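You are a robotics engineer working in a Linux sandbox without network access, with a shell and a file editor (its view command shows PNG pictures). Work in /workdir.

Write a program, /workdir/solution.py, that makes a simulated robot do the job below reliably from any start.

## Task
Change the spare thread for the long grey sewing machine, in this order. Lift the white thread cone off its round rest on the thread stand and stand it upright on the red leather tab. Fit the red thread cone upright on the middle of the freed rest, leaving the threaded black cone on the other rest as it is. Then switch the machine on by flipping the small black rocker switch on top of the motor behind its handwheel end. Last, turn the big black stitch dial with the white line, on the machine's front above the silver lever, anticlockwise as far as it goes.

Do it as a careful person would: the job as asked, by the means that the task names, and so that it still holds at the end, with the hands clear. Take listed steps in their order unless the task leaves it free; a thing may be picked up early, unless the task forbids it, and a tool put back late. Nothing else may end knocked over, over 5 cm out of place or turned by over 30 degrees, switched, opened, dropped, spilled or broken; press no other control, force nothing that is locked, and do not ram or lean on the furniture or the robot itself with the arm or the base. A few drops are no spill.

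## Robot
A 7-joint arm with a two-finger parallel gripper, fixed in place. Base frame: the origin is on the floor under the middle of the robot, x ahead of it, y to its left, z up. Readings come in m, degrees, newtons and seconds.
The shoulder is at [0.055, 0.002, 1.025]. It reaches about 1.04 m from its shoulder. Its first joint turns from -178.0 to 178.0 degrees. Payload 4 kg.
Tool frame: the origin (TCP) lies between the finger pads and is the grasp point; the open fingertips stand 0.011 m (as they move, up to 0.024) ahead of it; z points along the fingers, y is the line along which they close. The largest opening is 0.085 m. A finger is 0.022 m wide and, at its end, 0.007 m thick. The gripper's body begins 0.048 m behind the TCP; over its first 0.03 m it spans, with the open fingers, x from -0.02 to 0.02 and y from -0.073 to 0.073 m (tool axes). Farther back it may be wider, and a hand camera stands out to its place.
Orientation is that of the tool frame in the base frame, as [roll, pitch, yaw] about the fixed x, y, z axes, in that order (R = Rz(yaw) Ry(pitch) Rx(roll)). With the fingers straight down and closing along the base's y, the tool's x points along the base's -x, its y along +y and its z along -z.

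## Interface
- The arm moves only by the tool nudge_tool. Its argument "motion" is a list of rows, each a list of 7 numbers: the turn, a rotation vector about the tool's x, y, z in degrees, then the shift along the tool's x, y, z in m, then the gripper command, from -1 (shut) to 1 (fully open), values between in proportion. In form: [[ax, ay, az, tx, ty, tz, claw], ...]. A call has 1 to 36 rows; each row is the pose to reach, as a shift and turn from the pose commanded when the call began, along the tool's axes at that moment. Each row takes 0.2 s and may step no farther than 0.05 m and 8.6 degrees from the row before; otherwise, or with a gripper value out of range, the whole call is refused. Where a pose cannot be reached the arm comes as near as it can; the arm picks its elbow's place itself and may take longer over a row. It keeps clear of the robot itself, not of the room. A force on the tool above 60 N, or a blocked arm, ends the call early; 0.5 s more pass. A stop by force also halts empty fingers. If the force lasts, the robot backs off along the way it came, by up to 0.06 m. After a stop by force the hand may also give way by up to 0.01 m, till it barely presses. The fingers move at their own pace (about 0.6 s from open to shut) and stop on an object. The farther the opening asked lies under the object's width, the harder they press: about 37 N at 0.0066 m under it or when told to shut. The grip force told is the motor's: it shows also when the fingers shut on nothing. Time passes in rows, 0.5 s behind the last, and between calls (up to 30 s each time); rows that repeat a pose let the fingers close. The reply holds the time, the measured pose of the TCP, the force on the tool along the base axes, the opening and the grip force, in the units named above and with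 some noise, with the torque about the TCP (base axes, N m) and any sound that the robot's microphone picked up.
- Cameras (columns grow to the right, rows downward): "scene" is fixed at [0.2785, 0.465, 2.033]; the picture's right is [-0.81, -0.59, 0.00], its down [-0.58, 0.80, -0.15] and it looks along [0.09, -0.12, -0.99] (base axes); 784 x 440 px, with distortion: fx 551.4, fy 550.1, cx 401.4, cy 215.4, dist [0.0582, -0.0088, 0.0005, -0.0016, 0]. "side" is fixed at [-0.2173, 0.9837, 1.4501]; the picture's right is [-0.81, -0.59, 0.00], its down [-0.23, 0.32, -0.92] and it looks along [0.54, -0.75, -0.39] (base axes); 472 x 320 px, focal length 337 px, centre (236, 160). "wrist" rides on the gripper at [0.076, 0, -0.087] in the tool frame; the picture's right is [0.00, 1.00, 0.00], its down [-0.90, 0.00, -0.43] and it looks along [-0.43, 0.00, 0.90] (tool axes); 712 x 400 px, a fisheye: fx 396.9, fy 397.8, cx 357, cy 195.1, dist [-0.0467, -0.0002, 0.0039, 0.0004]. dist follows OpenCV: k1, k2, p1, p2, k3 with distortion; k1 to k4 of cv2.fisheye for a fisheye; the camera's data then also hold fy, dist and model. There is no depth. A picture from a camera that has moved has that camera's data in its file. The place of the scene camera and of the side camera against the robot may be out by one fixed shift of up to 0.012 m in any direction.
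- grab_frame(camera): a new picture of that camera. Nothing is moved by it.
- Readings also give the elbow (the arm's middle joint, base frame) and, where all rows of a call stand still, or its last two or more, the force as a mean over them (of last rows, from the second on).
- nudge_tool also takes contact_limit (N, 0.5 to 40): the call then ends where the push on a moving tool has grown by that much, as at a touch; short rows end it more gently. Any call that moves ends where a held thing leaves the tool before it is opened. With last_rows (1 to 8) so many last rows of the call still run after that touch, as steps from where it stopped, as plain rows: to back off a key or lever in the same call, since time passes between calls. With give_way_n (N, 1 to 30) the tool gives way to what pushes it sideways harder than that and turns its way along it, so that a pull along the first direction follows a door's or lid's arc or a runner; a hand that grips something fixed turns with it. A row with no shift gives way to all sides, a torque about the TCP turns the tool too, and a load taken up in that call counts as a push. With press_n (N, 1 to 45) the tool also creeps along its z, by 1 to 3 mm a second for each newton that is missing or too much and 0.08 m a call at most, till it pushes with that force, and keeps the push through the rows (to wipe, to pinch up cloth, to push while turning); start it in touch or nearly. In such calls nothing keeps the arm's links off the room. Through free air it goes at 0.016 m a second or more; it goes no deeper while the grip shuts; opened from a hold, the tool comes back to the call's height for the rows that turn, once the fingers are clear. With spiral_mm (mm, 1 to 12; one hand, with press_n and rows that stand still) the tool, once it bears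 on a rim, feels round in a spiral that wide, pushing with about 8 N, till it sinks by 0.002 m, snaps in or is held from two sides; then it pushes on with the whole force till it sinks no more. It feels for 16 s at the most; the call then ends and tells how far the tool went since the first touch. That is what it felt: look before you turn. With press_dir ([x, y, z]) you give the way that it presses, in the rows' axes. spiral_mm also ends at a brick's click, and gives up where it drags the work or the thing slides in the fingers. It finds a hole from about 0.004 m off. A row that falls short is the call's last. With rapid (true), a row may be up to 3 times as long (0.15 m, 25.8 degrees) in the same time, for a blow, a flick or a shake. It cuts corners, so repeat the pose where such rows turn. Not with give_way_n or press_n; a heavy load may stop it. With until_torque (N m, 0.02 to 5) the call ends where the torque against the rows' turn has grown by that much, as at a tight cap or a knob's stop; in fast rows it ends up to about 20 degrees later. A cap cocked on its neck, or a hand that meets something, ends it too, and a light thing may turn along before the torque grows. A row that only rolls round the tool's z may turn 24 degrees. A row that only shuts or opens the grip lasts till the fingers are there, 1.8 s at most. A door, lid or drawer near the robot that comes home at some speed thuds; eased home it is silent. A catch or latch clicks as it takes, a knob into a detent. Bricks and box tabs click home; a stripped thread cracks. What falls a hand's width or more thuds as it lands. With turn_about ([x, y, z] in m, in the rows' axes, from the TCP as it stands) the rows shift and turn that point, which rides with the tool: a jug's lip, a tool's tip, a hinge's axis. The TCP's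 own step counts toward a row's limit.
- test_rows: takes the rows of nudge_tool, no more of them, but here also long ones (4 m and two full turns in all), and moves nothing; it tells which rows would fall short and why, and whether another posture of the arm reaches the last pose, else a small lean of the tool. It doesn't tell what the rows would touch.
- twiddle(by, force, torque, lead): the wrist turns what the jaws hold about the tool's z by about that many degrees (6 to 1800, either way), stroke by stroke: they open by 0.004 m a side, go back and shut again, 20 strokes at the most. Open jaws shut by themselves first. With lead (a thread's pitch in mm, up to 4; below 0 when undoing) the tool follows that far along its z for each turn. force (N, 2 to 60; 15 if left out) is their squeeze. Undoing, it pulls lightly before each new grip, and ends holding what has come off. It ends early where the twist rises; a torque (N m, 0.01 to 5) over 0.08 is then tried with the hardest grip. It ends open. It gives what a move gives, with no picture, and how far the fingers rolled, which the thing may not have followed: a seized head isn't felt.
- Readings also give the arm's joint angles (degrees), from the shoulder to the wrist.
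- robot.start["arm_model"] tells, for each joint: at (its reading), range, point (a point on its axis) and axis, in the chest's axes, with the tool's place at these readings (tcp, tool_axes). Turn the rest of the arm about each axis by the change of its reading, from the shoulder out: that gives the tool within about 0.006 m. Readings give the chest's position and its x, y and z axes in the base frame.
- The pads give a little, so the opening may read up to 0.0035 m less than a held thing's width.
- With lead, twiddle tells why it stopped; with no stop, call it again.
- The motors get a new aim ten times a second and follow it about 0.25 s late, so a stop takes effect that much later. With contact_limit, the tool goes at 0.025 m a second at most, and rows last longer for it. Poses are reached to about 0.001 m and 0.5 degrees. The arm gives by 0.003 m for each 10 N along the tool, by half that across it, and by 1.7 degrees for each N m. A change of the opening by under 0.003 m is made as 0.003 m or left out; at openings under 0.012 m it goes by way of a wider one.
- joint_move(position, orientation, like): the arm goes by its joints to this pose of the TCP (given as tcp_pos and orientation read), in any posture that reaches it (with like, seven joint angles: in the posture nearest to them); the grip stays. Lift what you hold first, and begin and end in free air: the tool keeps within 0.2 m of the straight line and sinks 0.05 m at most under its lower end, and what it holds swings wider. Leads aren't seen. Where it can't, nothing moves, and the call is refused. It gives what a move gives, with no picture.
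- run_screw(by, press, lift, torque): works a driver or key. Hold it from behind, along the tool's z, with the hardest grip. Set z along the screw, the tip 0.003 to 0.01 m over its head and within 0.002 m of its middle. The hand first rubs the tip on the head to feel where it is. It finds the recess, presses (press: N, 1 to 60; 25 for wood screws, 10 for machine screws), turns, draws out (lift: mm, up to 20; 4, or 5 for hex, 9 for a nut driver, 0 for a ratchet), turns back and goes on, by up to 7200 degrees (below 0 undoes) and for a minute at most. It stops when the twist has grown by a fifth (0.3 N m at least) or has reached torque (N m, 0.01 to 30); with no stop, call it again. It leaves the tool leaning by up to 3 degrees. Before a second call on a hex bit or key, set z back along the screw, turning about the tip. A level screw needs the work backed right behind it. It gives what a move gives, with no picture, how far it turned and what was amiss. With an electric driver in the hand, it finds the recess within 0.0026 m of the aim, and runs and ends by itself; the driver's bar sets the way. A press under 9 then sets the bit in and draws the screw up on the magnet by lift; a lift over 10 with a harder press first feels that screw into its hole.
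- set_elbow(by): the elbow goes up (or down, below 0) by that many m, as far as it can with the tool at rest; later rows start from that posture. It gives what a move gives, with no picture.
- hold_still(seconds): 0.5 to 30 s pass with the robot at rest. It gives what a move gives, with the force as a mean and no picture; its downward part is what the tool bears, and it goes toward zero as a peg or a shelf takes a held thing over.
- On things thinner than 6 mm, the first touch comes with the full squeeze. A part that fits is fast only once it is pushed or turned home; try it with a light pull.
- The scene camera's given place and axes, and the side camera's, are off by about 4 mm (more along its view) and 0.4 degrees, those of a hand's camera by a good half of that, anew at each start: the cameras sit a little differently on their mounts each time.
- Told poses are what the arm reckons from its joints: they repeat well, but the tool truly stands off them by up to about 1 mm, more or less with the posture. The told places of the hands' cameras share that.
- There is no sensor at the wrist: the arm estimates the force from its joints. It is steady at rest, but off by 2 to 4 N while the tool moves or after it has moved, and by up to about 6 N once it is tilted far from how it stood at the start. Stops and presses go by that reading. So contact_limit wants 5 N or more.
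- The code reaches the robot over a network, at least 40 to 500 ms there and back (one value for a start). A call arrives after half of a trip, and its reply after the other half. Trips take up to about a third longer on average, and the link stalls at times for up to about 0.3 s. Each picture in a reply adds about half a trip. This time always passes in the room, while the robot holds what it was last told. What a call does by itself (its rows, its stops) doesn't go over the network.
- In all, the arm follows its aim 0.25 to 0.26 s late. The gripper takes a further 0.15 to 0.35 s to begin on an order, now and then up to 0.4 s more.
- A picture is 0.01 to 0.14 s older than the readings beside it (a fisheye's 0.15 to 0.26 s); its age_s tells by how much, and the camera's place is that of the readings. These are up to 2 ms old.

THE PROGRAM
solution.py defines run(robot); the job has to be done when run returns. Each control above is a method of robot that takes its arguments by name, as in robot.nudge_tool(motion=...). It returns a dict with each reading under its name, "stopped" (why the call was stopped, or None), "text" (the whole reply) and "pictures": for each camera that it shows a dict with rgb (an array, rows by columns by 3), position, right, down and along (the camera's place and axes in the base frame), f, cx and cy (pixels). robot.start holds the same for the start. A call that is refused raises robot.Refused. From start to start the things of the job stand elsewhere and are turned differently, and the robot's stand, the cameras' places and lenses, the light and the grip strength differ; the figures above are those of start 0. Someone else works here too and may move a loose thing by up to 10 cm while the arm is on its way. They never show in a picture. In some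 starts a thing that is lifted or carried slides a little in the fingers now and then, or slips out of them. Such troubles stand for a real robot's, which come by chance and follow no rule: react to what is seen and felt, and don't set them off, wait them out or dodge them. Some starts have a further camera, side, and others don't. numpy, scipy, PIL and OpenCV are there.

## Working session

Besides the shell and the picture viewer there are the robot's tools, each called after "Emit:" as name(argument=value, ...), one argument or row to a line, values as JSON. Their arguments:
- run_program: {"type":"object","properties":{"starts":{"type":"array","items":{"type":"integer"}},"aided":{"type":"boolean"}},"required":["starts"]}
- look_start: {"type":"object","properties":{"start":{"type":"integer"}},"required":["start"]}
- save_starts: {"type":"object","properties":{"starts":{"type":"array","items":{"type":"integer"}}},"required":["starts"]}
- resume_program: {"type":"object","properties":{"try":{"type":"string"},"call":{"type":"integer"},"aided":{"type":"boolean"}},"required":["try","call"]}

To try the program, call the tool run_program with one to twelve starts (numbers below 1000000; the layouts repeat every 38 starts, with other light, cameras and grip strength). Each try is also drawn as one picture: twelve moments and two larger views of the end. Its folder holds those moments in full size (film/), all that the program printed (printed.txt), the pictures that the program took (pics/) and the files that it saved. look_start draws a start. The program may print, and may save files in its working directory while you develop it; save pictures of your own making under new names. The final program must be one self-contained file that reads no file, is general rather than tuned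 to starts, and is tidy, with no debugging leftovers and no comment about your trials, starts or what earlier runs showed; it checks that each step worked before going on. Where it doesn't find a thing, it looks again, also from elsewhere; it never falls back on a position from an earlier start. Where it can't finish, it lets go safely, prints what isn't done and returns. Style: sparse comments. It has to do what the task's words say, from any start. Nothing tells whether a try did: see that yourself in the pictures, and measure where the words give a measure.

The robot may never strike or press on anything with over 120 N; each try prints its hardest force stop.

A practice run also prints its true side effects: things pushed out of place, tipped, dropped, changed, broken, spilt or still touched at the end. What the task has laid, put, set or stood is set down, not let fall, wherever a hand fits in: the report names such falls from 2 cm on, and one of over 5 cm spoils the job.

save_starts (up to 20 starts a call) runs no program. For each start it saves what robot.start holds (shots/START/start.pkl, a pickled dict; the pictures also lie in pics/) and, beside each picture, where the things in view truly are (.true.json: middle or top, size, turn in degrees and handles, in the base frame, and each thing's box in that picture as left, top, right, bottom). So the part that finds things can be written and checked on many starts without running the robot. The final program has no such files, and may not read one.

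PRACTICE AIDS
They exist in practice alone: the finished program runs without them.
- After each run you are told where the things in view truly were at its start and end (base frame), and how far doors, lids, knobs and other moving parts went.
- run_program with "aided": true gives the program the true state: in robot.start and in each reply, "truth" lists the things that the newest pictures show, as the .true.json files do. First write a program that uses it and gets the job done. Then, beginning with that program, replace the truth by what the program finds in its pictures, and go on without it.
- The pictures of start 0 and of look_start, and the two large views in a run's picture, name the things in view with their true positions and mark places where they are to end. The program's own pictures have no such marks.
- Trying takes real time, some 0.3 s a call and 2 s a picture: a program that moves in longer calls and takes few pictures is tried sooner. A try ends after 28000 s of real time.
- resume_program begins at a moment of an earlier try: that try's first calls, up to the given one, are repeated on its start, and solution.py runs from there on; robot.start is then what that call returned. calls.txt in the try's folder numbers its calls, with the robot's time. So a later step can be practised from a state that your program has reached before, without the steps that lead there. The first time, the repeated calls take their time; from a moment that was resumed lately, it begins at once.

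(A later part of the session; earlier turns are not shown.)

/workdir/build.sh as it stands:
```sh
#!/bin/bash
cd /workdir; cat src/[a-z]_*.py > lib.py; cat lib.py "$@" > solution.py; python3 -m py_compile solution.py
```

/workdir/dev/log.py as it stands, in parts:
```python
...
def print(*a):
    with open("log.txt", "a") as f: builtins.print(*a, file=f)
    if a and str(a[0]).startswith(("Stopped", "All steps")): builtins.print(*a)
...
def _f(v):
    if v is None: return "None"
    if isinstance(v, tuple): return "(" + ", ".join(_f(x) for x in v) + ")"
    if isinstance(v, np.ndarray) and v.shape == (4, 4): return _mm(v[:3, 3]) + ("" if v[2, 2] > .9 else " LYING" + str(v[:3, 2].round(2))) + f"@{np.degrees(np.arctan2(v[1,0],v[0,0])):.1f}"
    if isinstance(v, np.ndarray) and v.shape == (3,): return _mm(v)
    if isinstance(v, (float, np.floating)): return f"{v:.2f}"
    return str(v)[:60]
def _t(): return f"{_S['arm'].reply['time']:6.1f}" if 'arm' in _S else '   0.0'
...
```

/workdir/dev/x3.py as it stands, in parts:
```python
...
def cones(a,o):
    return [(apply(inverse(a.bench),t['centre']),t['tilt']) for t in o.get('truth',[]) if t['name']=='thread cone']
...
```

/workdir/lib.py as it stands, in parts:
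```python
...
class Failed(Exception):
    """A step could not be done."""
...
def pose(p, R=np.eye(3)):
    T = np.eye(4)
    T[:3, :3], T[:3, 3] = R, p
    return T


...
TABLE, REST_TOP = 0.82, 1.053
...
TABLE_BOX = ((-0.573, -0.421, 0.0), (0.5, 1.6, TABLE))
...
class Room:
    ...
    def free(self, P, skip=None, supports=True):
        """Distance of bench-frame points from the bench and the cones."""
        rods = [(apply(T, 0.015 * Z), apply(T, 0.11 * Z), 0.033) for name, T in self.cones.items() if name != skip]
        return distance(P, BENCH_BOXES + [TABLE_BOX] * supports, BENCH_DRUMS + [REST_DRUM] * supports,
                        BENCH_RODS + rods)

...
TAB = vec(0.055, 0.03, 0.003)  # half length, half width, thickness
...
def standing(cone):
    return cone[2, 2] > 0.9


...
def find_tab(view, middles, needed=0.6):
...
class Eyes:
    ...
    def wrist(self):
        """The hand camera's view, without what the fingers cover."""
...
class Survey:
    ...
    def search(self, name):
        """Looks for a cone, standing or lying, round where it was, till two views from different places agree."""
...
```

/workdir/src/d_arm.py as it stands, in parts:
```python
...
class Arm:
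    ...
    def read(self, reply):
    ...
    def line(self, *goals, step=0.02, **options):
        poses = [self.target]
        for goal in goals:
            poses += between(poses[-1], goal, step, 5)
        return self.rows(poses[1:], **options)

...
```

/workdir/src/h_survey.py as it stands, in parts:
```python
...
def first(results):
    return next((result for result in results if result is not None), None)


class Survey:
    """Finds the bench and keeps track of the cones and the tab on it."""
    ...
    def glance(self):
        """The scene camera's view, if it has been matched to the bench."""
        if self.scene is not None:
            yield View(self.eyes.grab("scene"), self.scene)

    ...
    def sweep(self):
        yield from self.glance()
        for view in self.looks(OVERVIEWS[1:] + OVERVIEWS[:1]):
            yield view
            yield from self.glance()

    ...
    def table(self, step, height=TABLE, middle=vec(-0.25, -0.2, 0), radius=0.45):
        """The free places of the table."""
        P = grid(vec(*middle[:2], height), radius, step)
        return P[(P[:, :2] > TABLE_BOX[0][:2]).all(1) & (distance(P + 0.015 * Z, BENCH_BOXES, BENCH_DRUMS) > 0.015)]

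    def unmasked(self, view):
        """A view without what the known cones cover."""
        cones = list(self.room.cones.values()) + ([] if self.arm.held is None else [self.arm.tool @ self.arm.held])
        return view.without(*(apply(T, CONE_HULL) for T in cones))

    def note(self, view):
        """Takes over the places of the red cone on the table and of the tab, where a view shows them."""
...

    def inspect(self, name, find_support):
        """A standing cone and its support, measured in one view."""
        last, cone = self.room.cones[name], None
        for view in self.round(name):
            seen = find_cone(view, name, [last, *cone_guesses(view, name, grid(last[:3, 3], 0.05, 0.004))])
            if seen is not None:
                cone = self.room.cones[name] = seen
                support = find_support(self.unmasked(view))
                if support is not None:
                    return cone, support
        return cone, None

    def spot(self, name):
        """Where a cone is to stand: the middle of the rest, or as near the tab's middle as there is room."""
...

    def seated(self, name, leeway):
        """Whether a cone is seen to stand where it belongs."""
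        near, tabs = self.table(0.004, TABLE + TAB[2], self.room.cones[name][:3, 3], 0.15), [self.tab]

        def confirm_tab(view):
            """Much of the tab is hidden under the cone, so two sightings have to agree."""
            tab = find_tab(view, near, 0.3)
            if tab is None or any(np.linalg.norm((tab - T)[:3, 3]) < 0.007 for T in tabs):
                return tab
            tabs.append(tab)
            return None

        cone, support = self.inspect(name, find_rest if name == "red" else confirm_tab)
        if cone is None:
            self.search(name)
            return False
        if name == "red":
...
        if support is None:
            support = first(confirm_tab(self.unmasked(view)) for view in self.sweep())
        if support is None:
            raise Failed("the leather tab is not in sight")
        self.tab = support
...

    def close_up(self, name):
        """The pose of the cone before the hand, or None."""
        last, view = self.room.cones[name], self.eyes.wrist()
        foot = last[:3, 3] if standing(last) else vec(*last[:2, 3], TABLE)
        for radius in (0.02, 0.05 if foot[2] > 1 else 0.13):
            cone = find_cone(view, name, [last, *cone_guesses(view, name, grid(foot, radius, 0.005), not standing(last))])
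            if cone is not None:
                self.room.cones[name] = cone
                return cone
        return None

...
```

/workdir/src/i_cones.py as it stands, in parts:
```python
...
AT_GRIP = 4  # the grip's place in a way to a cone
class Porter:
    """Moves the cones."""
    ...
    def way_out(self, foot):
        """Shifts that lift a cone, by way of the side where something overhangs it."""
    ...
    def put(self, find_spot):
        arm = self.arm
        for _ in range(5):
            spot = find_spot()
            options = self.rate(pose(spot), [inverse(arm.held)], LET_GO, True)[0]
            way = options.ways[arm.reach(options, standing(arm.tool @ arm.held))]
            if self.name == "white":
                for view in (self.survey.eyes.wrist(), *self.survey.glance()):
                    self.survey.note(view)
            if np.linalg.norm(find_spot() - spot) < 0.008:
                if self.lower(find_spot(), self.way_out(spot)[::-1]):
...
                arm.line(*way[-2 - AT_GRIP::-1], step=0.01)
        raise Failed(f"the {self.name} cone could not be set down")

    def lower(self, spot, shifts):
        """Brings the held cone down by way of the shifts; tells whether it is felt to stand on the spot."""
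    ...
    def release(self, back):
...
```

Emit:
run_program(
  starts=[27,28,29,30,31,32,33,34],
)

```text
start 27: the program ran to its end; ended at 245 s after 129 calls; force stops 0; side effects: none; picture: runs/020_start27/film.png
truly, at the start (base frame, m): thread cone middle [0.564, 0.566, 1.12], turned 90.0 degrees; leather tab middle [0.276, 0.325, 0.821], turned 94.0 degrees; thread cone middle [0.511, 0.246, 0.887], turned -3.0 degrees; free spool rest top [0.564, 0.566, 1.053], turned 90.0 degrees; machine power switch middle [0.393, 0.507, 1.015], turned to -12.0 degrees (shut -12.0, open 12.0); stitch length dial middle [0.248, 0.575, 0.925], turned to 60.0 degrees (shut 0.0, open 120.0); handwheel middle [0.312, 0.388, 0.984], turned to 0.0 degrees (shut 0.0, open 360.0)
truly, at the end (base frame, m): thread cone middle [0.275, 0.324, 0.89], turned 164.0 degrees; leather tab middle [0.276, 0.325, 0.821], turned 94.0 degrees; thread cone middle [0.565, 0.565, 1.12], turned -49.0 degrees; free spool rest top [0.564, 0.566, 1.053], turned 90.0 degrees; machine power switch middle [0.393, 0.507, 1.015], turned to 12.0 degrees (shut -12.0, open 12.0); stitch length dial middle [0.248, 0.575, 0.925], turned to 0.0 degrees (shut 0.0, open 120.0); handwheel middle [0.312, 0.388, 0.984], turned to 0.0 degrees (shut 0.0, open 360.0); threaded cone middle [0.63, 0.39, 1.121], turned 90.0 degrees; oil reservoir lid middle [0.233, 0.465, 0.886], turned to -0.0 degrees (shut 0.0, open 110.0); winder tension knob middle [0.346, 0.634, 1.077], turned to 90.0 degrees (shut 0.0, open 180.0); sewing thread middle [0.64, 0.503, 1.248]
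truly, parts that move: machine power switch turns from -12 (shut) to 12 (open) degrees: -12 at the start, -12 to 12 on the way, 12 at the end; stitch length dial turns from 0 (shut) to 120 (open) degrees: 60 at the start, 0 to 60.1 on the way, 0 at the end; handwheel turns from 0 (shut) to 360 (open) degrees: 0 at the start, 0 to 0 on the way, 0 at the end; oil reservoir lid turns from 0 (shut) to 110 (open) degrees: -0 at the start, -0 to -0 on the way, -0 at the end; winder tension knob turns from 0 (shut) to 180 (open) degrees: 90 at the start, 90 to 90 on the way, 90 at the end; bobbin winder latch turns from 0 (shut) to 46 (open) degrees: 0 at the start, 0 to 0 on the way, 0 at the end; reverse lever turns from 0 (shut) to 22 (open) degrees: -0 at the start, -0 to -0 on the way, -0 at the end
All steps are done.

start 28: the program ran to its end; ended at 230 s after 115 calls; force stops 0; side effects: none; picture: runs/020_start28/film.png
truly, at the start (base frame, m): thread cone middle [0.664, 0.516, 1.12], turned 90.0 degrees; leather tab middle [0.401, 0.26, 0.821], turned -165.0 degrees; thread cone middle [0.604, 0.162, 0.887], turned 126.0 degrees; free spool rest top [0.664, 0.516, 1.053], turned 90.0 degrees; machine power switch middle [0.493, 0.457, 1.015], turned to -12.0 degrees (shut -12.0, open 12.0); stitch length dial middle [0.348, 0.525, 0.925], turned to 60.0 degrees (shut 0.0, open 120.0); handwheel middle [0.412, 0.338, 0.984], turned to 0.0 degrees (shut 0.0, open 360.0); winder tension knob middle [0.446, 0.584, 1.077], turned to 90.0 degrees (shut 0.0, open 180.0); oil reservoir lid middle [0.333, 0.415, 0.886], turned to -0.0 degrees (shut 0.0, open 110.0)
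truly, at the end (base frame, m): thread cone middle [0.399, 0.264, 0.89], turned 148.0 degrees; leather tab middle [0.401, 0.259, 0.821], turned -165.0 degrees; thread cone middle [0.664, 0.515, 1.12], turned 96.0 degrees; free spool rest top [0.664, 0.516, 1.053], turned 90.0 degrees; machine power switch middle [0.493, 0.457, 1.015], turned to 12.0 degrees (shut -12.0, open 12.0); stitch length dial middle [0.348, 0.525, 0.925], turned to 0.1 degrees (shut 0.0, open 120.0); handwheel middle [0.412, 0.338, 0.984], turned to 0.0 degrees (shut 0.0, open 360.0); oil reservoir lid middle [0.333, 0.415, 0.886], turned to -0.0 degrees (shut 0.0, open 110.0); reverse lever middle [0.328, 0.525, 0.871], turned to -0.0 degrees (shut 0.0, open 22.0)
truly, parts that move: machine power switch turns from -12 (shut) to 12 (open) degrees: -12 at the start, -12 to 12 on the way, 12 at the end; stitch length dial turns from 0 (shut) to 120 (open) degrees: 60 at the start, 0.1 to 60 on the way, 0.1 at the end; handwheel turns from 0 (shut) to 360 (open) degrees: 0 at the start, 0 to 0 on the way, 0 at the end; winder tension knob turns from 0 (shut) to 180 (open) degrees: 90 at the start, 90 to 90 on the way, 90 at the end; oil reservoir lid turns from 0 (shut) to 110 (open) degrees: -0 at the start, -0 to -0 on the way, -0 at the end; reverse lever turns from 0 (shut) to 22 (open) degrees: -0 at the start, -0 to -0 on the way, -0 at the end; bobbin winder latch turns from 0 (shut) to 46 (open) degrees: 0 at the start, 0 to 0 on the way, 0 at the end
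All steps are done.

start 29: the program ran to its end; ended at 213 s after 116 calls; force stops 0; side effects: none; picture: runs/020_start29/film.png
truly, at the start (base frame, m): thread cone middle [0.614, 0.566, 1.12], turned 90.0 degrees; leather tab middle [0.095, 0.24, 0.821], turned -172.0 degrees; thread cone middle [0.283, 0.254, 0.887], turned -78.0 degrees; free spool rest top [0.614, 0.566, 1.053], turned 90.0 degrees; machine power switch middle [0.443, 0.507, 1.015], turned to -12.0 degrees (shut -12.0, open 12.0); stitch length dial middle [0.298, 0.575, 0.925], turned to 60.0 degrees (shut 0.0, open 120.0); handwheel middle [0.362, 0.388, 0.984], turned to 0.0 degrees (shut 0.0, open 360.0); oil reservoir lid middle [0.283, 0.465, 0.886], turned to -0.0 degrees (shut 0.0, open 110.0); winder tension knob middle [0.396, 0.634, 1.077], turned to 90.0 degrees (shut 0.0, open 180.0)
truly, at the end (base frame, m): thread cone middle [0.095, 0.239, 0.89], turned -75.0 degrees; leather tab middle [0.095, 0.24, 0.821], turned -172.0 degrees; thread cone middle [0.614, 0.569, 1.12], turned -168.0 degrees; free spool rest top [0.614, 0.566, 1.053], turned 90.0 degrees; machine power switch middle [0.443, 0.507, 1.015], turned to 12.0 degrees (shut -12.0, open 12.0); stitch length dial middle [0.298, 0.575, 0.925], turned to 0.0 degrees (shut 0.0, open 120.0); handwheel middle [0.362, 0.388, 0.984], turned to 0.0 degrees (shut 0.0, open 360.0); threaded cone middle [0.68, 0.39, 1.121], turned 90.0 degrees; oil reservoir lid middle [0.283, 0.465, 0.886], turned to -0.0 degrees (shut 0.0, open 110.0); winder tension knob middle [0.396, 0.634, 1.077], turned to 90.0 degrees (shut 0.0, open 180.0); sewing thread middle [0.69, 0.503, 1.248]
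truly, parts that move: machine power switch turns from -12 (shut) to 12 (open) degrees: -12 at the start, -12 to 12 on the way, 12 at the end; stitch length dial turns from 0 (shut) to 120 (open) degrees: 60 at the start, 0 to 60 on the way, 0 at the end; handwheel turns from 0 (shut) to 360 (open) degrees: 0 at the start, 0 to 0 on the way, 0 at the end; oil reservoir lid turns from 0 (shut) to 110 (open) degrees: -0 at the start, -0 to -0 on the way, -0 at the end; winder tension knob turns from 0 (shut) to 180 (open) degrees: 90 at the start, 90 to 90 on the way, 90 at the end; bobbin winder latch turns from 0 (shut) to 46 (open) degrees: 0 at the start, 0 to 0 on the way, 0 at the end; reverse lever turns from 0 (shut) to 22 (open) degrees: -0 at the start, -0 to -0 on the way, -0 at the end
All steps are done.

start 30: the program ran to its end; ended at 263 s after 135 calls; force stops 0; side effects: none; picture: runs/020_start30/film.png
truly, at the start (base frame, m): thread cone middle [0.564, 0.566, 1.12], turned 90.0 degrees; leather tab middle [0.237, 0.35, 0.821], turned 113.0 degrees; thread cone middle [0.494, 0.228, 0.887], turned 144.0 degrees; free spool rest top [0.564, 0.566, 1.053], turned 90.0 degrees; machine power switch middle [0.393, 0.507, 1.015], turned to -12.0 degrees (shut -12.0, open 12.0); stitch length dial middle [0.248, 0.575, 0.925], turned to 60.0 degrees (shut 0.0, open 120.0); handwheel middle [0.312, 0.388, 0.984], turned to 0.0 degrees (shut 0.0, open 360.0)
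truly, at the end (base frame, m): thread cone middle [0.234, 0.353, 0.89], turned 64.0 degrees; leather tab middle [0.238, 0.35, 0.821], turned 113.0 degrees; thread cone middle [0.567, 0.566, 1.12], turned 114.0 degrees; free spool rest top [0.564, 0.566, 1.053], turned 90.0 degrees; machine power switch middle [0.393, 0.507, 1.015], turned to 12.0 degrees (shut -12.0, open 12.0); stitch length dial middle [0.248, 0.575, 0.925], turned to 0.1 degrees (shut 0.0, open 120.0); handwheel middle [0.312, 0.388, 0.984], turned to 0.0 degrees (shut 0.0, open 360.0); threaded cone middle [0.63, 0.39, 1.121], turned 90.0 degrees; oil reservoir lid middle [0.233, 0.465, 0.886], turned to -0.0 degrees (shut 0.0, open 110.0); winder tension knob middle [0.346, 0.634, 1.077], turned to 90.0 degrees (shut 0.0, open 180.0)
truly, parts that move: machine power switch turns from -12 (shut) to 12 (open) degrees: -12 at the start, -12 to 12 on the way, 12 at the end; stitch length dial turns from 0 (shut) to 120 (open) degrees: 60 at the start, 0.1 to 60 on the way, 0.1 at the end; handwheel turns from 0 (shut) to 360 (open) degrees: 0 at the start, 0 to 0 on the way, 0 at the end; oil reservoir lid turns from 0 (shut) to 110 (open) degrees: -0 at the start, -0 to -0 on the way, -0 at the end; winder tension knob turns from 0 (shut) to 180 (open) degrees: 90 at the start, 90 to 90 on the way, 90 at the end; bobbin winder latch turns from 0 (shut) to 46 (open) degrees: 0 at the start, 0 to 0 on the way, 0 at the end; reverse lever turns from 0 (shut) to 22 (open) degrees: -0 at the start, -0 to -0 on the way, -0 at the end
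All steps are done.

start 31: the program ran to its end; ended at 214 s after 122 calls; force stops 0; side effects: none; picture: runs/020_start31/film.png
truly, at the start (base frame, m): thread cone middle [0.814, 0.017, 1.12], turned 90.0 degrees; leather tab middle [0.306, -0.368, 0.821], turned -91.0 degrees; thread cone middle [0.644, -0.359, 0.887], turned -56.0 degrees; free spool rest top [0.814, 0.017, 1.053], turned 90.0 degrees; machine power switch middle [0.643, -0.043, 1.015], turned to -12.0 degrees (shut -12.0, open 12.0); stitch length dial middle [0.498, 0.025, 0.925], turned to 60.0 degrees (shut 0.0, open 120.0); handwheel middle [0.562, -0.162, 0.984], turned to 0.0 degrees (shut 0.0, open 360.0); oil reservoir lid middle [0.483, -0.085, 0.886], turned to -0.0 degrees (shut 0.0, open 110.0); winder tension knob middle [0.596, 0.085, 1.077], turned to 90.0 degrees (shut 0.0, open 180.0)
truly, at the end (base frame, m): thread cone middle [0.305, -0.365, 0.89], turned 11.0 degrees; leather tab middle [0.306, -0.368, 0.821], turned -91.0 degrees; thread cone middle [0.814, 0.017, 1.12], turned -36.0 degrees; free spool rest top [0.814, 0.017, 1.053], turned 90.0 degrees; machine power switch middle [0.643, -0.043, 1.015], turned to 12.0 degrees (shut -12.0, open 12.0); stitch length dial middle [0.498, 0.025, 0.925], turned to -0.0 degrees (shut 0.0, open 120.0); handwheel middle [0.562, -0.162, 0.984], turned to 0.0 degrees (shut 0.0, open 360.0); oil reservoir lid middle [0.483, -0.085, 0.886], turned to -0.0 degrees (shut 0.0, open 110.0); threaded cone middle [0.88, -0.16, 1.121], turned 90.0 degrees; winder tension knob middle [0.596, 0.085, 1.077], turned to 90.0 degrees (shut 0.0, open 180.0); reverse lever middle [0.478, 0.025, 0.871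], turned to -0.0 degrees (shut 0.0, open 22.0); sewing thread middle [0.89, -0.047, 1.248]
truly, parts that move: machine power switch turns from -12 (shut) to 12 (open) degrees: -12 at the start, -12 to 12 on the way, 12 at the end; stitch length dial turns from 0 (shut) to 120 (open) degrees: 60 at the start, -0 to 61.3 on the way, -0 at the end; handwheel turns from 0 (shut) to 360 (open) degrees: 0 at the start, 0 to 0 on the way, 0 at the end; oil reservoir lid turns from 0 (shut) to 110 (open) degrees: -0 at the start, -0 to -0 on the way, -0 at the end; winder tension knob turns from 0 (shut) to 180 (open) degrees: 90 at the start, 90 to 90 on the way, 90 at the end; reverse lever turns from 0 (shut) to 22 (open) degrees: -0 at the start, -0 to -0 on the way, -0 at the end; bobbin winder latch turns from 0 (shut) to 46 (open) degrees: 0 at the start, 0 to 0 on the way, 0 at the end
All steps are done.

start 32: the program ran to its end; ended at 301 s after 129 calls; force stops 0; side effects: none; picture: runs/020_start32/film.png
truly, at the start (base frame, m): thread cone middle [0.664, 0.566, 1.12], turned 90.0 degrees; leather tab middle [0.248, 0.431, 0.821], turned 161.0 degrees; thread cone middle [0.398, 0.278, 0.887], turned -14.0 degrees; free spool rest top [0.664, 0.566, 1.053], turned 90.0 degrees; machine power switch middle [0.493, 0.507, 1.015], turned to -12.0 degrees (shut -12.0, open 12.0); stitch length dial middle [0.348, 0.575, 0.925], turned to 60.0 degrees (shut 0.0, open 120.0)
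truly, at the end (base frame, m): thread cone middle [0.248, 0.431, 0.89], turned 61.0 degrees; leather tab middle [0.248, 0.431, 0.821], turned 161.0 degrees; thread cone middle [0.663, 0.564, 1.12], turned -73.0 degrees; free spool rest top [0.664, 0.566, 1.053], turned 90.0 degrees; machine power switch middle [0.493, 0.507, 1.015], turned to 12.0 degrees (shut -12.0, open 12.0); stitch length dial middle [0.348, 0.575, 0.925], turned to 0.0 degrees (shut 0.0, open 120.0); handwheel middle [0.412, 0.388, 0.984], turned to 0.0 degrees (shut 0.0, open 360.0); threaded cone middle [0.73, 0.39, 1.121], turned 90.0 degrees; oil reservoir lid middle [0.333, 0.465, 0.886], turned to -0.0 degrees (shut 0.0, open 110.0); winder tension knob middle [0.446, 0.634, 1.077], turned to 90.0 degrees (shut 0.0, open 180.0); sewing thread middle [0.74, 0.503, 1.248]
truly, parts that move: machine power switch turns from -12 (shut) to 12 (open) degrees: -12 at the start, -12 to 12 on the way, 12 at the end; stitch length dial turns from 0 (shut) to 120 (open) degrees: 60 at the start, 0 to 60 on the way, 0 at the end; handwheel turns from 0 (shut) to 360 (open) degrees: 0 at the start, 0 to 0 on the way, 0 at the end; oil reservoir lid turns from 0 (shut) to 110 (open) degrees: -0 at the start, -0 to -0 on the way, -0 at the end; winder tension knob turns from 0 (shut) to 180 (open) degrees: 90 at the start, 90 to 90 on the way, 90 at the end; bobbin winder latch turns from 0 (shut) to 46 (open) degrees: 0 at the start, 0 to 0 on the way, 0 at the end; reverse lever turns from 0 (shut) to 22 (open) degrees: -0 at the start, -0 to -0 on the way, -0 at the end
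All steps are done.

start 33: the program ran to its end; ended at 249 s after 125 calls; force stops 0; side effects: none; picture: runs/020_start33/film.png
truly, at the start (base frame, m): thread cone middle [0.714, 0.516, 1.12], turned 90.0 degrees; leather tab middle [0.39, 0.314, 0.821], turned -88.0 degrees; thread cone middle [0.509, 0.268, 0.887], turned -53.0 degrees; free spool rest top [0.714, 0.516, 1.053], turned 90.0 degrees; machine power switch middle [0.543, 0.457, 1.015], turned to -12.0 degrees (shut -12.0, open 12.0); stitch length dial middle [0.398, 0.525, 0.925], turned to 60.0 degrees (shut 0.0, open 120.0)
truly, at the end (base frame, m): thread cone middle [0.389, 0.317, 0.89], turned 74.0 degrees; leather tab middle [0.39, 0.314, 0.821], turned -88.0 degrees; thread cone middle [0.712, 0.518, 1.12], turned -98.0 degrees; free spool rest top [0.714, 0.516, 1.053], turned 90.0 degrees; machine power switch middle [0.543, 0.457, 1.015], turned to 12.0 degrees (shut -12.0, open 12.0); stitch length dial middle [0.398, 0.525, 0.925], turned to 0.0 degrees (shut 0.0, open 120.0); handwheel middle [0.462, 0.338, 0.984], turned to 0.0 degrees (shut 0.0, open 360.0); threaded cone middle [0.78, 0.34, 1.121], turned 90.0 degrees; oil reservoir lid middle [0.383, 0.415, 0.886], turned to -0.0 degrees (shut 0.0, open 110.0); winder tension knob middle [0.496, 0.584, 1.077], turned to 90.0 degrees (shut 0.0, open 180.0); sewing thread middle [0.79, 0.453, 1.248]
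truly, parts that move: machine power switch turns from -12 (shut) to 12 (open) degrees: -12 at the start, -12 to 12 on the way, 12 at the end; stitch length dial turns from 0 (shut) to 120 (open) degrees: 60 at the start, -0 to 60.1 on the way, 0 at the end; handwheel turns from 0 (shut) to 360 (open) degrees: 0 at the start, 0 to 0 on the way, 0 at the end; oil reservoir lid turns from 0 (shut) to 110 (open) degrees: -0 at the start, -0 to -0 on the way, -0 at the end; winder tension knob turns from 0 (shut) to 180 (open) degrees: 90 at the start, 90 to 90 on the way, 90 at the end; bobbin winder latch turns from 0 (shut) to 46 (open) degrees: 0 at the start, 0 to 0 on the way, 0 at the end; reverse lever turns from 0 (shut) to 22 (open) degrees: -0 at the start, -0 to -0 on the way, -0 at the end
All steps are done.

start 34: the program ran to its end; ended at 230 s after 115 calls; force stops 0; side effects: none; picture: runs/020_start34/film.png
truly, at the start (base frame, m): thread cone middle [0.614, 0.516, 1.12], turned 90.0 degrees; leather tab middle [0.304, 0.145, 0.821], turned -151.0 degrees; thread cone middle [0.587, 0.128, 0.887], turned 125.0 degrees; free spool rest top [0.614, 0.516, 1.053], turned 90.0 degrees; machine power switch middle [0.442, 0.457, 1.015], turned to -12.0 degrees (shut -12.0, open 12.0); stitch length dial middle [0.298, 0.525, 0.925], turned to 60.0 degrees (shut 0.0, open 120.0); handwheel middle [0.362, 0.338, 0.984], turned to 0.0 degrees (shut 0.0, open 360.0); threaded cone middle [0.68, 0.34, 1.121], turned 90.0 degrees; winder tension knob middle [0.396, 0.585, 1.077], turned to 90.0 degrees (shut 0.0, open 180.0); oil reservoir lid middle [0.283, 0.415, 0.886], turned to -0.0 degrees (shut 0.0, open 110.0)
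truly, at the end (base frame, m): thread cone middle [0.304, 0.146, 0.89], turned 164.0 degrees; leather tab middle [0.304, 0.145, 0.821], turned -151.0 degrees; thread cone middle [0.613, 0.516, 1.12], turned 95.0 degrees; free spool rest top [0.614, 0.516, 1.053], turned 90.0 degrees; machine power switch middle [0.443, 0.457, 1.015], turned to 12.0 degrees (shut -12.0, open 12.0); stitch length dial middle [0.298, 0.525, 0.925], turned to 0.1 degrees (shut 0.0, open 120.0); handwheel middle [0.362, 0.338, 0.984], turned to 0.0 degrees (shut 0.0, open 360.0); oil reservoir lid middle [0.283, 0.415, 0.886], turned to -0.0 degrees (shut 0.0, open 110.0); threaded cone middle [0.68, 0.34, 1.121], turned 90.0 degrees; winder tension knob middle [0.396, 0.585, 1.077], turned to 90.0 degrees (shut 0.0, open 180.0); reverse lever middle [0.278, 0.525, 0.871], turned to -0.0 degrees (shut 0.0, open 22.0); sewing thread middle [0.69, 0.453, 1.248]
truly, parts that move: machine power switch turns from -12 (shut) to 12 (open) degrees: -12 at the start, -12 to 12 on the way, 12 at the end; stitch length dial turns from 0 (shut) to 120 (open) degrees: 60 at the start, 0.1 to 60 on the way, 0.1 at the end; handwheel turns from 0 (shut) to 360 (open) degrees: 0 at the start, 0 to 0 on the way, 0 at the end; winder tension knob turns from 0 (shut) to 180 (open) degrees: 90 at the start, 90 to 90 on the way, 90 at the end; oil reservoir lid turns from 0 (shut) to 110 (open) degrees: -0 at the start, -0 to -0 on the way, -0 at the end; bobbin winder latch turns from 0 (shut) to 46 (open) degrees: 0 at the start, 0 to 0 on the way, 0 at the end; reverse lever turns from 0 (shut) to 22 (open) degrees: -0 at the start, -0 to -0 on the way, -0 at the end
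All steps are done.
```

```bash
cd /workdir && cat > dev/odd.py <<'E'
import glob,re,json,sys,numpy as np
for p in sorted(glob.glob(f'/workdir/runs/{sys.argv[1]}*/log.txt')):
    L=open(p).read().split('\n'); c=lambda pat: sum(bool(re.search(pat,l)) for l in L)
    jumps=[]
    for name,pat in (('white',r'find_cone \w* white .*= (\[.*?\])'),('red',r'find_cone \w* red .*= (\[.*?\])'),('tab',r'find_tab .*= (\[.*?\])')):
        last=None
        for l in L:
            if 'hold gap' in l and name!='tab' and cur==name: last=None
            m=re.search(r'> pick (\w+)',l); cur=m.group(1) if m else (cur if l is not L[0] else None)
            m=re.search(pat,l)
            if m:
                q=np.array(json.loads(m.group(1)))
                if last is not None and np.linalg.norm(q-last)>8: jumps.append(f"{name}{np.linalg.norm(q-last):.0f}@{l.split()[0]}")
                last=q
    d=dict(picks=c('> pick')-2,puts=c(r'> put $')-2,drop=c('> recover'),search=c('> search'),refused=c('REFUSED'),replan=c('travel.*= False'),fail=c('!!.*Failed'),lowerF=c('lower.*= False'),
      unseated=c('seated.*= False'),rock=c('find_rocker')-2,dial=c('find_dial')-2,click=c('heard: click')-1,thud=c('thud'),bench=c('fit_bench.*= None'),rest=c('find_rest.*= None'),
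      white=c('find_cone wrist\d+ white.*= None'),reach=c('out of reach'),stops=sum('stopped in' in l and 'as was asked' not in l and 'torque' not in l for l in L))
    low=min(float(m.group(1)) for l in L for m in [re.search(r'find_cone.* share (\S+) = \[',l)] if m)
    print(p.split('/')[-2],{k:v for k,v in d.items() if v},jumps,'low share',low,'' if 'All steps' in L[-2] else L[-2][:80])
E
python3 dev/odd.py 020; python3 dev/odd.py 01[567]
```

```text
020_start27 {} [] low share 0.88 
020_start28 {} [] low share 0.77 
020_start29 {} [] low share 0.84 
020_start30 {} [] low share 0.77 
020_start31 {} [] low share 0.86 
020_start32 {} [] low share 0.74 
020_start33 {} [] low share 0.71 
020_start34 {} [] low share 0.74 
015_start1 {} [] low share 0.82 
015_start11 {'picks': 1, 'drop': 1, 'search': 1, 'thud': 1, 'stops': 1} [] low share 0.79 
015_start16 {} [] low share 0.68 
015_start18 {} [] low share 0.84 
015_start19 {'rock': 1} ['tab34@238.2', 'tab34@245.8'] low share 0.74 
015_start3 {} [] low share 0.79 
016_start14 {'picks': 1, 'drop': 1, 'search': 1, 'replan': 1, 'stops': 1} ['red15@60.4', 'red14@60.4'] low share 0.82 
016_start17 {'replan': 4} [] low share 0.7 
016_start20 {'replan': 2} [] low share 0.73 
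016_start21 {'picks': 4, 'puts': 5, 'replan': 7, 'fail': 1, 'unseated': 5, 'rock': -2, 'dial': -2, 'click': -1} [] low share 0.79 Stopped: there is no clear way for the arm. Not done: standing the white cone on
016_start22 {} [] low share 0.74 
016_start23 {} [] low share 0.82 
016_start24 {'dial': 1} [] low share 0.76 
016_start25 {} [] low share 0.76 
017_start17 {} [] low share 0.71 
017_start21 {} [] low share 0.83 /workdir/dev/odd.py:17: SyntaxWarning: invalid escape sequence '\d'
  white=c('find_cone wrist\d+ white.*= None'),reach=c('out of reach'),stops=sum('stopped in' in l and 'as was asked' not in l and 'torque' not in l for l in L))
/workdir/dev/odd.py:17: SyntaxWarning: invalid escape sequence '\d'
  white=c('find_cone wrist\d+ white.*= None'),reach=c('out of reach'),stops=sum('stopped in' in l and 'as was asked' not in l and 'torque' not in l for l in L))
```

```bash
cd /workdir && sed -i "s/c('find_cone wrist/c(r'find_cone wrist/" dev/odd.py && python3 - <<'E'
def sub(p,a,b,new):
    s=open(p).read(); i=s.index(a); j=s.index(b,i) if b else len(s); open(p,'w').write(s[:i]+new+s[j:])
def rep(p,a,b):
    s=open(p).read(); assert s.count(a)==1,(a,s.count(a)); open(p,'w').write(s.replace(a,b))
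p='src/h_survey.py'
sub(p,'    def seated(self','    def close_up','''    def seated(self, name, leeway):
        """Whether a cone is seen to stand where it belongs."""
        tabs = [self.tab]

        def confirm_tab(view):
            """Much of the tab is hidden under the cone, so two sightings have to agree."""
            tab = find_tab(view, self.table(0.004, TABLE + TAB[2], self.room.cones[name][:3, 3], 0.16), 0.3)
            if tab is None or any(np.linalg.norm((tab - T)[:3, 3]) < 0.007 for T in tabs):
                return tab
            tabs.append(tab)
            return None

        cone, support = self.inspect(name, find_rest if name == "red" else confirm_tab)
        if cone is None:
            cone = self.search(name)
        if not standing(cone):
            return False
        if name == "red":
            return np.linalg.norm(cone[:3, 3] - (REST_TOP * Z if support is None else support)) < 0.007 + leeway
        if support is None:
            support = first(confirm_tab(self.unmasked(view)) for view in self.sweep())
        if support is None:
            raise Failed("the leather tab is not in sight")
        self.tab = support
        return np.linalg.norm(cone[:3, 3] - self.spot(name)) < 0.01 + leeway

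''')
rep(p,'''                        self.room.cones[name] = cone
                        return
''','''                        self.room.cones[name] = cone
                        return cone
''')
rep(p,'''    def inspect(self''','''    def shifted_things(self):
        """Looks at the table anew; tells whether the red cone or the tab is no longer where it was."""
        before = self.room.cones["red"], self.tab
        for view in (self.eyes.wrist(), *self.glance()):
            self.note(view)
        red, tab = (np.linalg.norm((A - B)[:3, 3]) for A, B in zip(before, (self.room.cones["red"], self.tab)))
        return red > 0.02 or tab > 0.008

    def inspect(self''')
p='src/i_cones.py'
sub(p,'            if self.name == "white":\n                for view','        raise Failed(f"the {self.name} cone could not be set down','''            if self.name == "white" and self.survey.shifted_things():
                continue
            if self.lower(find_spot(), self.way_out(spot)[::-1]):
                return self.release(np.linalg.norm(way[-1, :3, 3] - way[-1 - AT_GRIP, :3, 3]))
            arm.line(*way[-2 - AT_GRIP::-1], step=0.01)
''')
E
cat > dev/moved.py <<'E'

_rng = np.random.default_rng()
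def _elsewhere(survey, T, skip, lo=.05, hi=.1):
    P = survey.table(0.01, T[2, 3], T[:3, 3], hi)
    P = P[(np.linalg.norm(P - T[:3, 3], axis=1) > lo) & (survey.room.free(P + .08 * Z, skip, False) > .075) & (P[:, :2] > np.add(TABLE_BOX[0][:2], .05)).all(1)]
    if not len(P): return T
    N = pose(P[_rng.integers(len(P))], T[:3, :3]); print(_t(), "MOVED belief", _f(T), "->", _f(N)); return N
_done = set()
_pick, _put, _note, _check = Porter.pick, Porter.put, Survey.note, check_cones
def _p(s, name):
    if name == "red" and "red" not in _done:
        _done.add("red"); s.room.cones["red"] = _elsewhere(s.survey, s.room.cones["red"], "red")
    return _pick(s, name)
def _u(s, spot):
    if "tab" not in _done:
        _done.add("tab"); s.survey.tab = _elsewhere(s.survey, s.survey.tab, None, .025, .09)
        if _rng.random() < .75: Survey.note = lambda *a: None
    try: return _put(s, spot)
    finally: Survey.note = _note
def check_cones(porter):
    porter.room.cones["white"] = _elsewhere(porter.survey, porter.room.cones["white"], "white"); _check(porter)
Porter.pick, Porter.put = _p, _u
switch_on = turn_dial = lambda s: None
E
./build.sh dev/log.py dev/moved.py
```

```text
(no output)
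```

Emit:
run_program(
  starts=[36,37,9,10,12,13],
  aided=true,
)

```text
start 36: the program ran to its end; ended at 244 s after 127 calls; force stops 0; side effects: none; picture: runs/021_start36/film.png
truly, at the start (base frame, m): thread cone middle [0.614, 0.516, 1.12], turned 90.0 degrees; leather tab middle [0.113, 0.176, 0.821], turned 179.0 degrees; thread cone middle [0.256, 0.323, 0.887], turned 97.0 degrees; free spool rest top [0.614, 0.516, 1.053], turned 90.0 degrees; machine power switch middle [0.442, 0.457, 1.015], turned to -12.0 degrees (shut -12.0, open 12.0); stitch length dial middle [0.298, 0.525, 0.925], turned to 60.0 degrees (shut 0.0, open 120.0); handwheel middle [0.362, 0.338, 0.984], turned to 0.0 degrees (shut 0.0, open 360.0); threaded cone middle [0.68, 0.34, 1.121], turned 90.0 degrees; winder tension knob middle [0.396, 0.585, 1.077], turned to 90.0 degrees (shut 0.0, open 180.0)
truly, at the end (base frame, m): thread cone middle [0.115, 0.176, 0.89], turned -151.0 degrees; leather tab middle [0.113, 0.176, 0.821], turned 179.0 degrees; thread cone middle [0.616, 0.516, 1.12], turned 97.0 degrees; free spool rest top [0.614, 0.516, 1.053], turned 90.0 degrees; machine power switch middle [0.442, 0.457, 1.015], turned to -12.0 degrees (shut -12.0, open 12.0); stitch length dial middle [0.298, 0.525, 0.925], turned to 60.0 degrees (shut 0.0, open 120.0); handwheel middle [0.362, 0.338, 0.984], turned to 0.0 degrees (shut 0.0, open 360.0); threaded cone middle [0.68, 0.34, 1.121], turned 90.0 degrees; oil reservoir lid middle [0.283, 0.415, 0.886], turned to -0.0 degrees (shut 0.0, open 110.0); winder tension knob middle [0.396, 0.585, 1.077], turned to 90.0 degrees (shut 0.0, open 180.0); sewing thread middle [0.69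, 0.453, 1.248]
truly, parts that move: machine power switch turns from -12 (shut) to 12 (open) degrees: -12 at the start, -12 to -12 on the way, -12 at the end; stitch length dial turns from 0 (shut) to 120 (open) degrees: 60 at the start, 60 to 60 on the way, 60 at the end; handwheel turns from 0 (shut) to 360 (open) degrees: 0 at the start, 0 to 0 on the way, 0 at the end; winder tension knob turns from 0 (shut) to 180 (open) degrees: 90 at the start, 90 to 90 on the way, 90 at the end; oil reservoir lid turns from 0 (shut) to 110 (open) degrees: -0 at the start, -0 to -0 on the way, -0 at the end; bobbin winder latch turns from 0 (shut) to 46 (open) degrees: 0 at the start, 0 to 0 on the way, 0 at the end; reverse lever turns from 0 (shut) to 22 (open) degrees: -0 at the start, -0 to -0 on the way, -0 at the end
All steps are done.

start 37: the program ran to its end; ended at 233 s after 132 calls; force stops 0; side effects: none; picture: runs/021_start37/film.png
truly, at the start (base frame, m): thread cone middle [0.814, -0.083, 1.12], turned 90.0 degrees; leather tab middle [0.404, -0.463, 0.821], turned 90.0 degrees; thread cone middle [0.578, -0.405, 0.887], turned -69.0 degrees; free spool rest top [0.814, -0.083, 1.053], turned 90.0 degrees; machine power switch middle [0.643, -0.143, 1.015], turned to -12.0 degrees (shut -12.0, open 12.0); stitch length dial middle [0.498, -0.075, 0.925], turned to 60.0 degrees (shut 0.0, open 120.0); wound bobbin middle [0.572, 0.079, 1.05], turned 90.0 degrees; bobbin winder latch middle [0.587, 0.1, 1.05], turned to 0.0 degrees (shut 0.0, open 46.0); winder tension knob middle [0.596, -0.015, 1.077], turned to 90.0 degrees (shut 0.0, open 180.0); sewing thread middle [0.743, 0.182, 1.19]
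truly, at the end (base frame, m): thread cone middle [0.4, -0.46, 0.89], turned 79.0 degrees; leather tab middle [0.403, -0.463, 0.821], turned 90.0 degrees; thread cone middle [0.813, -0.083, 1.12], turned -40.0 degrees; free spool rest top [0.814, -0.083, 1.053], turned 90.0 degrees; machine power switch middle [0.643, -0.143, 1.015], turned to -12.0 degrees (shut -12.0, open 12.0); stitch length dial middle [0.498, -0.075, 0.925], turned to 60.0 degrees (shut 0.0, open 120.0); handwheel middle [0.562, -0.262, 0.984], turned to 0.0 degrees (shut 0.0, open 360.0); oil reservoir lid middle [0.483, -0.185, 0.886], turned to -0.0 degrees (shut 0.0, open 110.0); threaded cone middle [0.88, -0.26, 1.121], turned 90.0 degrees; winder tension knob middle [0.596, -0.015, 1.077], turned to 90.0 degrees (shut 0.0, open 180.0); reverse lever middle [0.478, -0.075, 0.871], turned to -0.0 degrees (shut 0.0, open 22.0); sewing thread middle [0.89, -0.147, 1.248]
truly, parts that move: machine power switch turns from -12 (shut) to 12 (open) degrees: -12 at the start, -12 to -12 on the way, -12 at the end; stitch length dial turns from 0 (shut) to 120 (open) degrees: 60 at the start, 60 to 60 on the way, 60 at the end; bobbin winder latch turns from 0 (shut) to 46 (open) degrees: 0 at the start, 0 to 0 on the way, 0 at the end; winder tension knob turns from 0 (shut) to 180 (open) degrees: 90 at the start, 90 to 90 on the way, 90 at the end; handwheel turns from 0 (shut) to 360 (open) degrees: 0 at the start, 0 to 0 on the way, 0 at the end; oil reservoir lid turns from 0 (shut) to 110 (open) degrees: -0 at the start, -0 to -0 on the way, -0 at the end; reverse lever turns from 0 (shut) to 22 (open) degrees: -0 at the start, -0 to -0 on the way, -0 at the end
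All steps are done.

start 9: the program ran to its end; ended at 201 s after 105 calls; force stops 0; side effects: none; picture: runs/021_start9/film.png
truly, at the start (base frame, m): thread cone middle [0.664, 0.566, 1.12], turned 90.0 degrees; leather tab middle [0.275, 0.241, 0.821], turned -63.0 degrees; thread cone middle [0.29, 0.35, 0.887], turned -20.0 degrees; free spool rest top [0.664, 0.566, 1.053], turned 90.0 degrees; machine power switch middle [0.493, 0.507, 1.015], turned to -12.0 degrees (shut -12.0, open 12.0); stitch length dial middle [0.348, 0.575, 0.925], turned to 60.0 degrees (shut 0.0, open 120.0); handwheel middle [0.412, 0.388, 0.984], turned to 0.0 degrees (shut 0.0, open 360.0)
truly, at the end (base frame, m): thread cone middle [0.274, 0.239, 0.89], turned 165.0 degrees; leather tab middle [0.275, 0.241, 0.821], turned -63.0 degrees; thread cone middle [0.662, 0.562, 1.12], turned -3.0 degrees; free spool rest top [0.664, 0.566, 1.053], turned 90.0 degrees; machine power switch middle [0.493, 0.507, 1.015], turned to -12.0 degrees (shut -12.0, open 12.0); stitch length dial middle [0.348, 0.575, 0.925], turned to 60.0 degrees (shut 0.0, open 120.0); handwheel middle [0.412, 0.388, 0.984], turned to 0.0 degrees (shut 0.0, open 360.0); threaded cone middle [0.73, 0.39, 1.121], turned 90.0 degrees; oil reservoir lid middle [0.333, 0.465, 0.886], turned to -0.0 degrees (shut 0.0, open 110.0); winder tension knob middle [0.446, 0.634, 1.077], turned to 90.0 degrees (shut 0.0, open 180.0); sewing thread middle [0.74, 0.503, 1.248]
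truly, parts that move: machine power switch turns from -12 (shut) to 12 (open) degrees: -12 at the start, -12 to -12 on the way, -12 at the end; stitch length dial turns from 0 (shut) to 120 (open) degrees: 60 at the start, 60 to 60 on the way, 60 at the end; handwheel turns from 0 (shut) to 360 (open) degrees: 0 at the start, 0 to 0 on the way, 0 at the end; oil reservoir lid turns from 0 (shut) to 110 (open) degrees: -0 at the start, -0 to -0 on the way, -0 at the end; winder tension knob turns from 0 (shut) to 180 (open) degrees: 90 at the start, 90 to 90 on the way, 90 at the end; reverse lever turns from 0 (shut) to 22 (open) degrees: -0 at the start, -0 to -0 on the way, -0 at the end; bobbin winder latch turns from 0 (shut) to 46 (open) degrees: 0 at the start, 0 to 0 on the way, 0 at the end
All steps are done.

start 10: the program ran to its end; ended at 342 s after 179 calls; force stops 0; side effects: none; picture: runs/021_start10/film.png
truly, at the start (base frame, m): thread cone middle [0.614, 0.516, 1.12], turned 90.0 degrees; leather tab middle [0.153, 0.262, 0.821], turned -46.0 degrees; thread cone middle [0.414, 0.159, 0.887], turned -141.0 degrees; free spool rest top [0.614, 0.516, 1.053], turned 90.0 degrees; machine power switch middle [0.443, 0.457, 1.015], turned to -12.0 degrees (shut -12.0, open 12.0); stitch length dial middle [0.298, 0.525, 0.925], turned to 60.0 degrees (shut 0.0, open 120.0); handwheel middle [0.362, 0.338, 0.984], turned to 0.0 degrees (shut 0.0, open 360.0)
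truly, at the end (base frame, m): thread cone middle [0.156, 0.262, 0.89], turned -167.0 degrees; leather tab middle [0.152, 0.262, 0.821], turned -46.0 degrees; thread cone middle [0.617, 0.515, 1.12], turned 177.0 degrees; free spool rest top [0.614, 0.516, 1.053], turned 90.0 degrees; machine power switch middle [0.443, 0.457, 1.015], turned to -12.0 degrees (shut -12.0, open 12.0); stitch length dial middle [0.298, 0.525, 0.925], turned to 60.0 degrees (shut 0.0, open 120.0); handwheel middle [0.362, 0.338, 0.984], turned to 0.0 degrees (shut 0.0, open 360.0); threaded cone middle [0.68, 0.34, 1.121], turned 90.0 degrees; oil reservoir lid middle [0.283, 0.415, 0.886], turned to -0.0 degrees (shut 0.0, open 110.0); winder tension knob middle [0.396, 0.584, 1.077], turned to 90.0 degrees (shut 0.0, open 180.0); sewing thread middle [0.69, 0.453, 1.248]
truly, parts that move: machine power switch turns from -12 (shut) to 12 (open) degrees: -12 at the start, -12 to -12 on the way, -12 at the end; stitch length dial turns from 0 (shut) to 120 (open) degrees: 60 at the start, 60 to 60 on the way, 60 at the end; handwheel turns from 0 (shut) to 360 (open) degrees: 0 at the start, 0 to 0 on the way, 0 at the end; oil reservoir lid turns from 0 (shut) to 110 (open) degrees: -0 at the start, -0 to -0 on the way, -0 at the end; reverse lever turns from 0 (shut) to 22 (open) degrees: -0 at the start, -0 to -0 on the way, -0 at the end; winder tension knob turns from 0 (shut) to 180 (open) degrees: 90 at the start, 90 to 90 on the way, 90 at the end; bobbin winder latch turns from 0 (shut) to 46 (open) degrees: 0 at the start, 0 to 0 on the way, 0 at the end
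All steps are done.

start 12: the program ran to its end; ended at 257 s after 148 calls; force stops 0; side effects: none; picture: runs/021_start12/film.png
truly, at the start (base frame, m): thread cone middle [0.466, -0.664, 1.12], turned 0.0 degrees; leather tab middle [0.183, -0.24, 0.821], turned 26.0 degrees; thread cone middle [0.092, -0.425, 0.887], turned 108.0 degrees; free spool rest top [0.466, -0.664, 1.053], turned 0.0 degrees; machine power switch middle [0.407, -0.493, 1.015], turned to -12.0 degrees (shut -12.0, open 12.0); stitch length dial middle [0.475, -0.348, 0.925], turned to 60.0 degrees (shut 0.0, open 120.0); oil reservoir lid middle [0.365, -0.333, 0.886], turned to -0.0 degrees (shut 0.0, open 110.0)
truly, at the end (base frame, m): thread cone middle [0.183, -0.239, 0.89], turned -75.0 degrees; leather tab middle [0.183, -0.24, 0.821], turned 26.0 degrees; thread cone middle [0.459, -0.664, 1.12], turned 74.0 degrees; free spool rest top [0.466, -0.664, 1.053], turned 0.0 degrees; machine power switch middle [0.407, -0.493, 1.015], turned to -12.0 degrees (shut -12.0, open 12.0); stitch length dial middle [0.475, -0.348, 0.925], turned to 60.0 degrees (shut 0.0, open 120.0); handwheel middle [0.288, -0.412, 0.984], turned to 0.0 degrees (shut 0.0, open 360.0); threaded cone middle [0.29, -0.73, 1.121], turned 0.0 degrees; oil reservoir lid middle [0.365, -0.333, 0.886], turned to -0.0 degrees (shut 0.0, open 110.0); winder tension knob middle [0.534, -0.446, 1.077], turned to 90.0 degrees (shut 0.0, open 180.0); sewing thread middle [0.403, -0.74, 1.248]
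truly, parts that move: machine power switch turns from -12 (shut) to 12 (open) degrees: -12 at the start, -12 to -12 on the way, -12 at the end; stitch length dial turns from 0 (shut) to 120 (open) degrees: 60 at the start, 60 to 60 on the way, 60 at the end; oil reservoir lid turns from 0 (shut) to 110 (open) degrees: -0 at the start, -0 to -0 on the way, -0 at the end; reverse lever turns from 0 (shut) to 22 (open) degrees: -0 at the start, -0 to -0 on the way, -0 at the end; winder tension knob turns from 0 (shut) to 180 (open) degrees: 90 at the start, 90 to 90 on the way, 90 at the end; handwheel turns from 0 (shut) to 360 (open) degrees: 0 at the start, 0 to 0 on the way, 0 at the end; bobbin winder latch turns from 0 (shut) to 46 (open) degrees: 0 at the start, 0 to 0 on the way, 0 at the end
All steps are done.

start 13: the program ran to its end; ended at 193 s after 117 calls; force stops 0; side effects: none; picture: runs/021_start13/film.png
truly, at the start (base frame, m): thread cone middle [0.466, -0.664, 1.12], turned 0.0 degrees; leather tab middle [0.26, -0.231, 0.821], turned -12.0 degrees; thread cone middle [0.114, -0.591, 0.887], turned -176.0 degrees; free spool rest top [0.466, -0.664, 1.053], turned 0.0 degrees; machine power switch middle [0.407, -0.493, 1.015], turned to -12.0 degrees (shut -12.0, open 12.0); stitch length dial middle [0.475, -0.348, 0.925], turned to 60.0 degrees (shut 0.0, open 120.0); oil reservoir lid middle [0.365, -0.333, 0.886], turned to -0.0 degrees (shut 0.0, open 110.0)
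truly, at the end (base frame, m): thread cone middle [0.258, -0.232, 0.89], turned -107.0 degrees; leather tab middle [0.26, -0.231, 0.821], turned -12.0 degrees; thread cone middle [0.467, -0.664, 1.12], turned 170.0 degrees; free spool rest top [0.466, -0.664, 1.053], turned 0.0 degrees; machine power switch middle [0.407, -0.493, 1.015], turned to -12.0 degrees (shut -12.0, open 12.0); stitch length dial middle [0.475, -0.348, 0.925], turned to 60.0 degrees (shut 0.0, open 120.0); handwheel middle [0.288, -0.412, 0.984], turned to 0.0 degrees (shut 0.0, open 360.0); threaded cone middle [0.29, -0.73, 1.121], turned 0.0 degrees; oil reservoir lid middle [0.365, -0.333, 0.886], turned to -0.0 degrees (shut 0.0, open 110.0); winder tension knob middle [0.534, -0.446, 1.077], turned to 90.0 degrees (shut 0.0, open 180.0); sewing thread middle [0.403, -0.74, 1.248]
truly, parts that move: machine power switch turns from -12 (shut) to 12 (open) degrees: -12 at the start, -12 to -12 on the way, -12 at the end; stitch length dial turns from 0 (shut) to 120 (open) degrees: 60 at the start, 60 to 60 on the way, 60 at the end; oil reservoir lid turns from 0 (shut) to 110 (open) degrees: -0 at the start, -0 to -0 on the way, -0 at the end; handwheel turns from 0 (shut) to 360 (open) degrees: 0 at the start, 0 to 0 on the way, 0 at the end; winder tension knob turns from 0 (shut) to 180 (open) degrees: 90 at the start, 90 to 90 on the way, 90 at the end; reverse lever turns from 0 (shut) to 22 (open) degrees: -0 at the start, -0 to -0 on the way, -0 at the end; bobbin winder latch turns from 0 (shut) to 46 (open) degrees: 0 at the start, 0 to 0 on the way, 0 at the end
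All steps are done.
```

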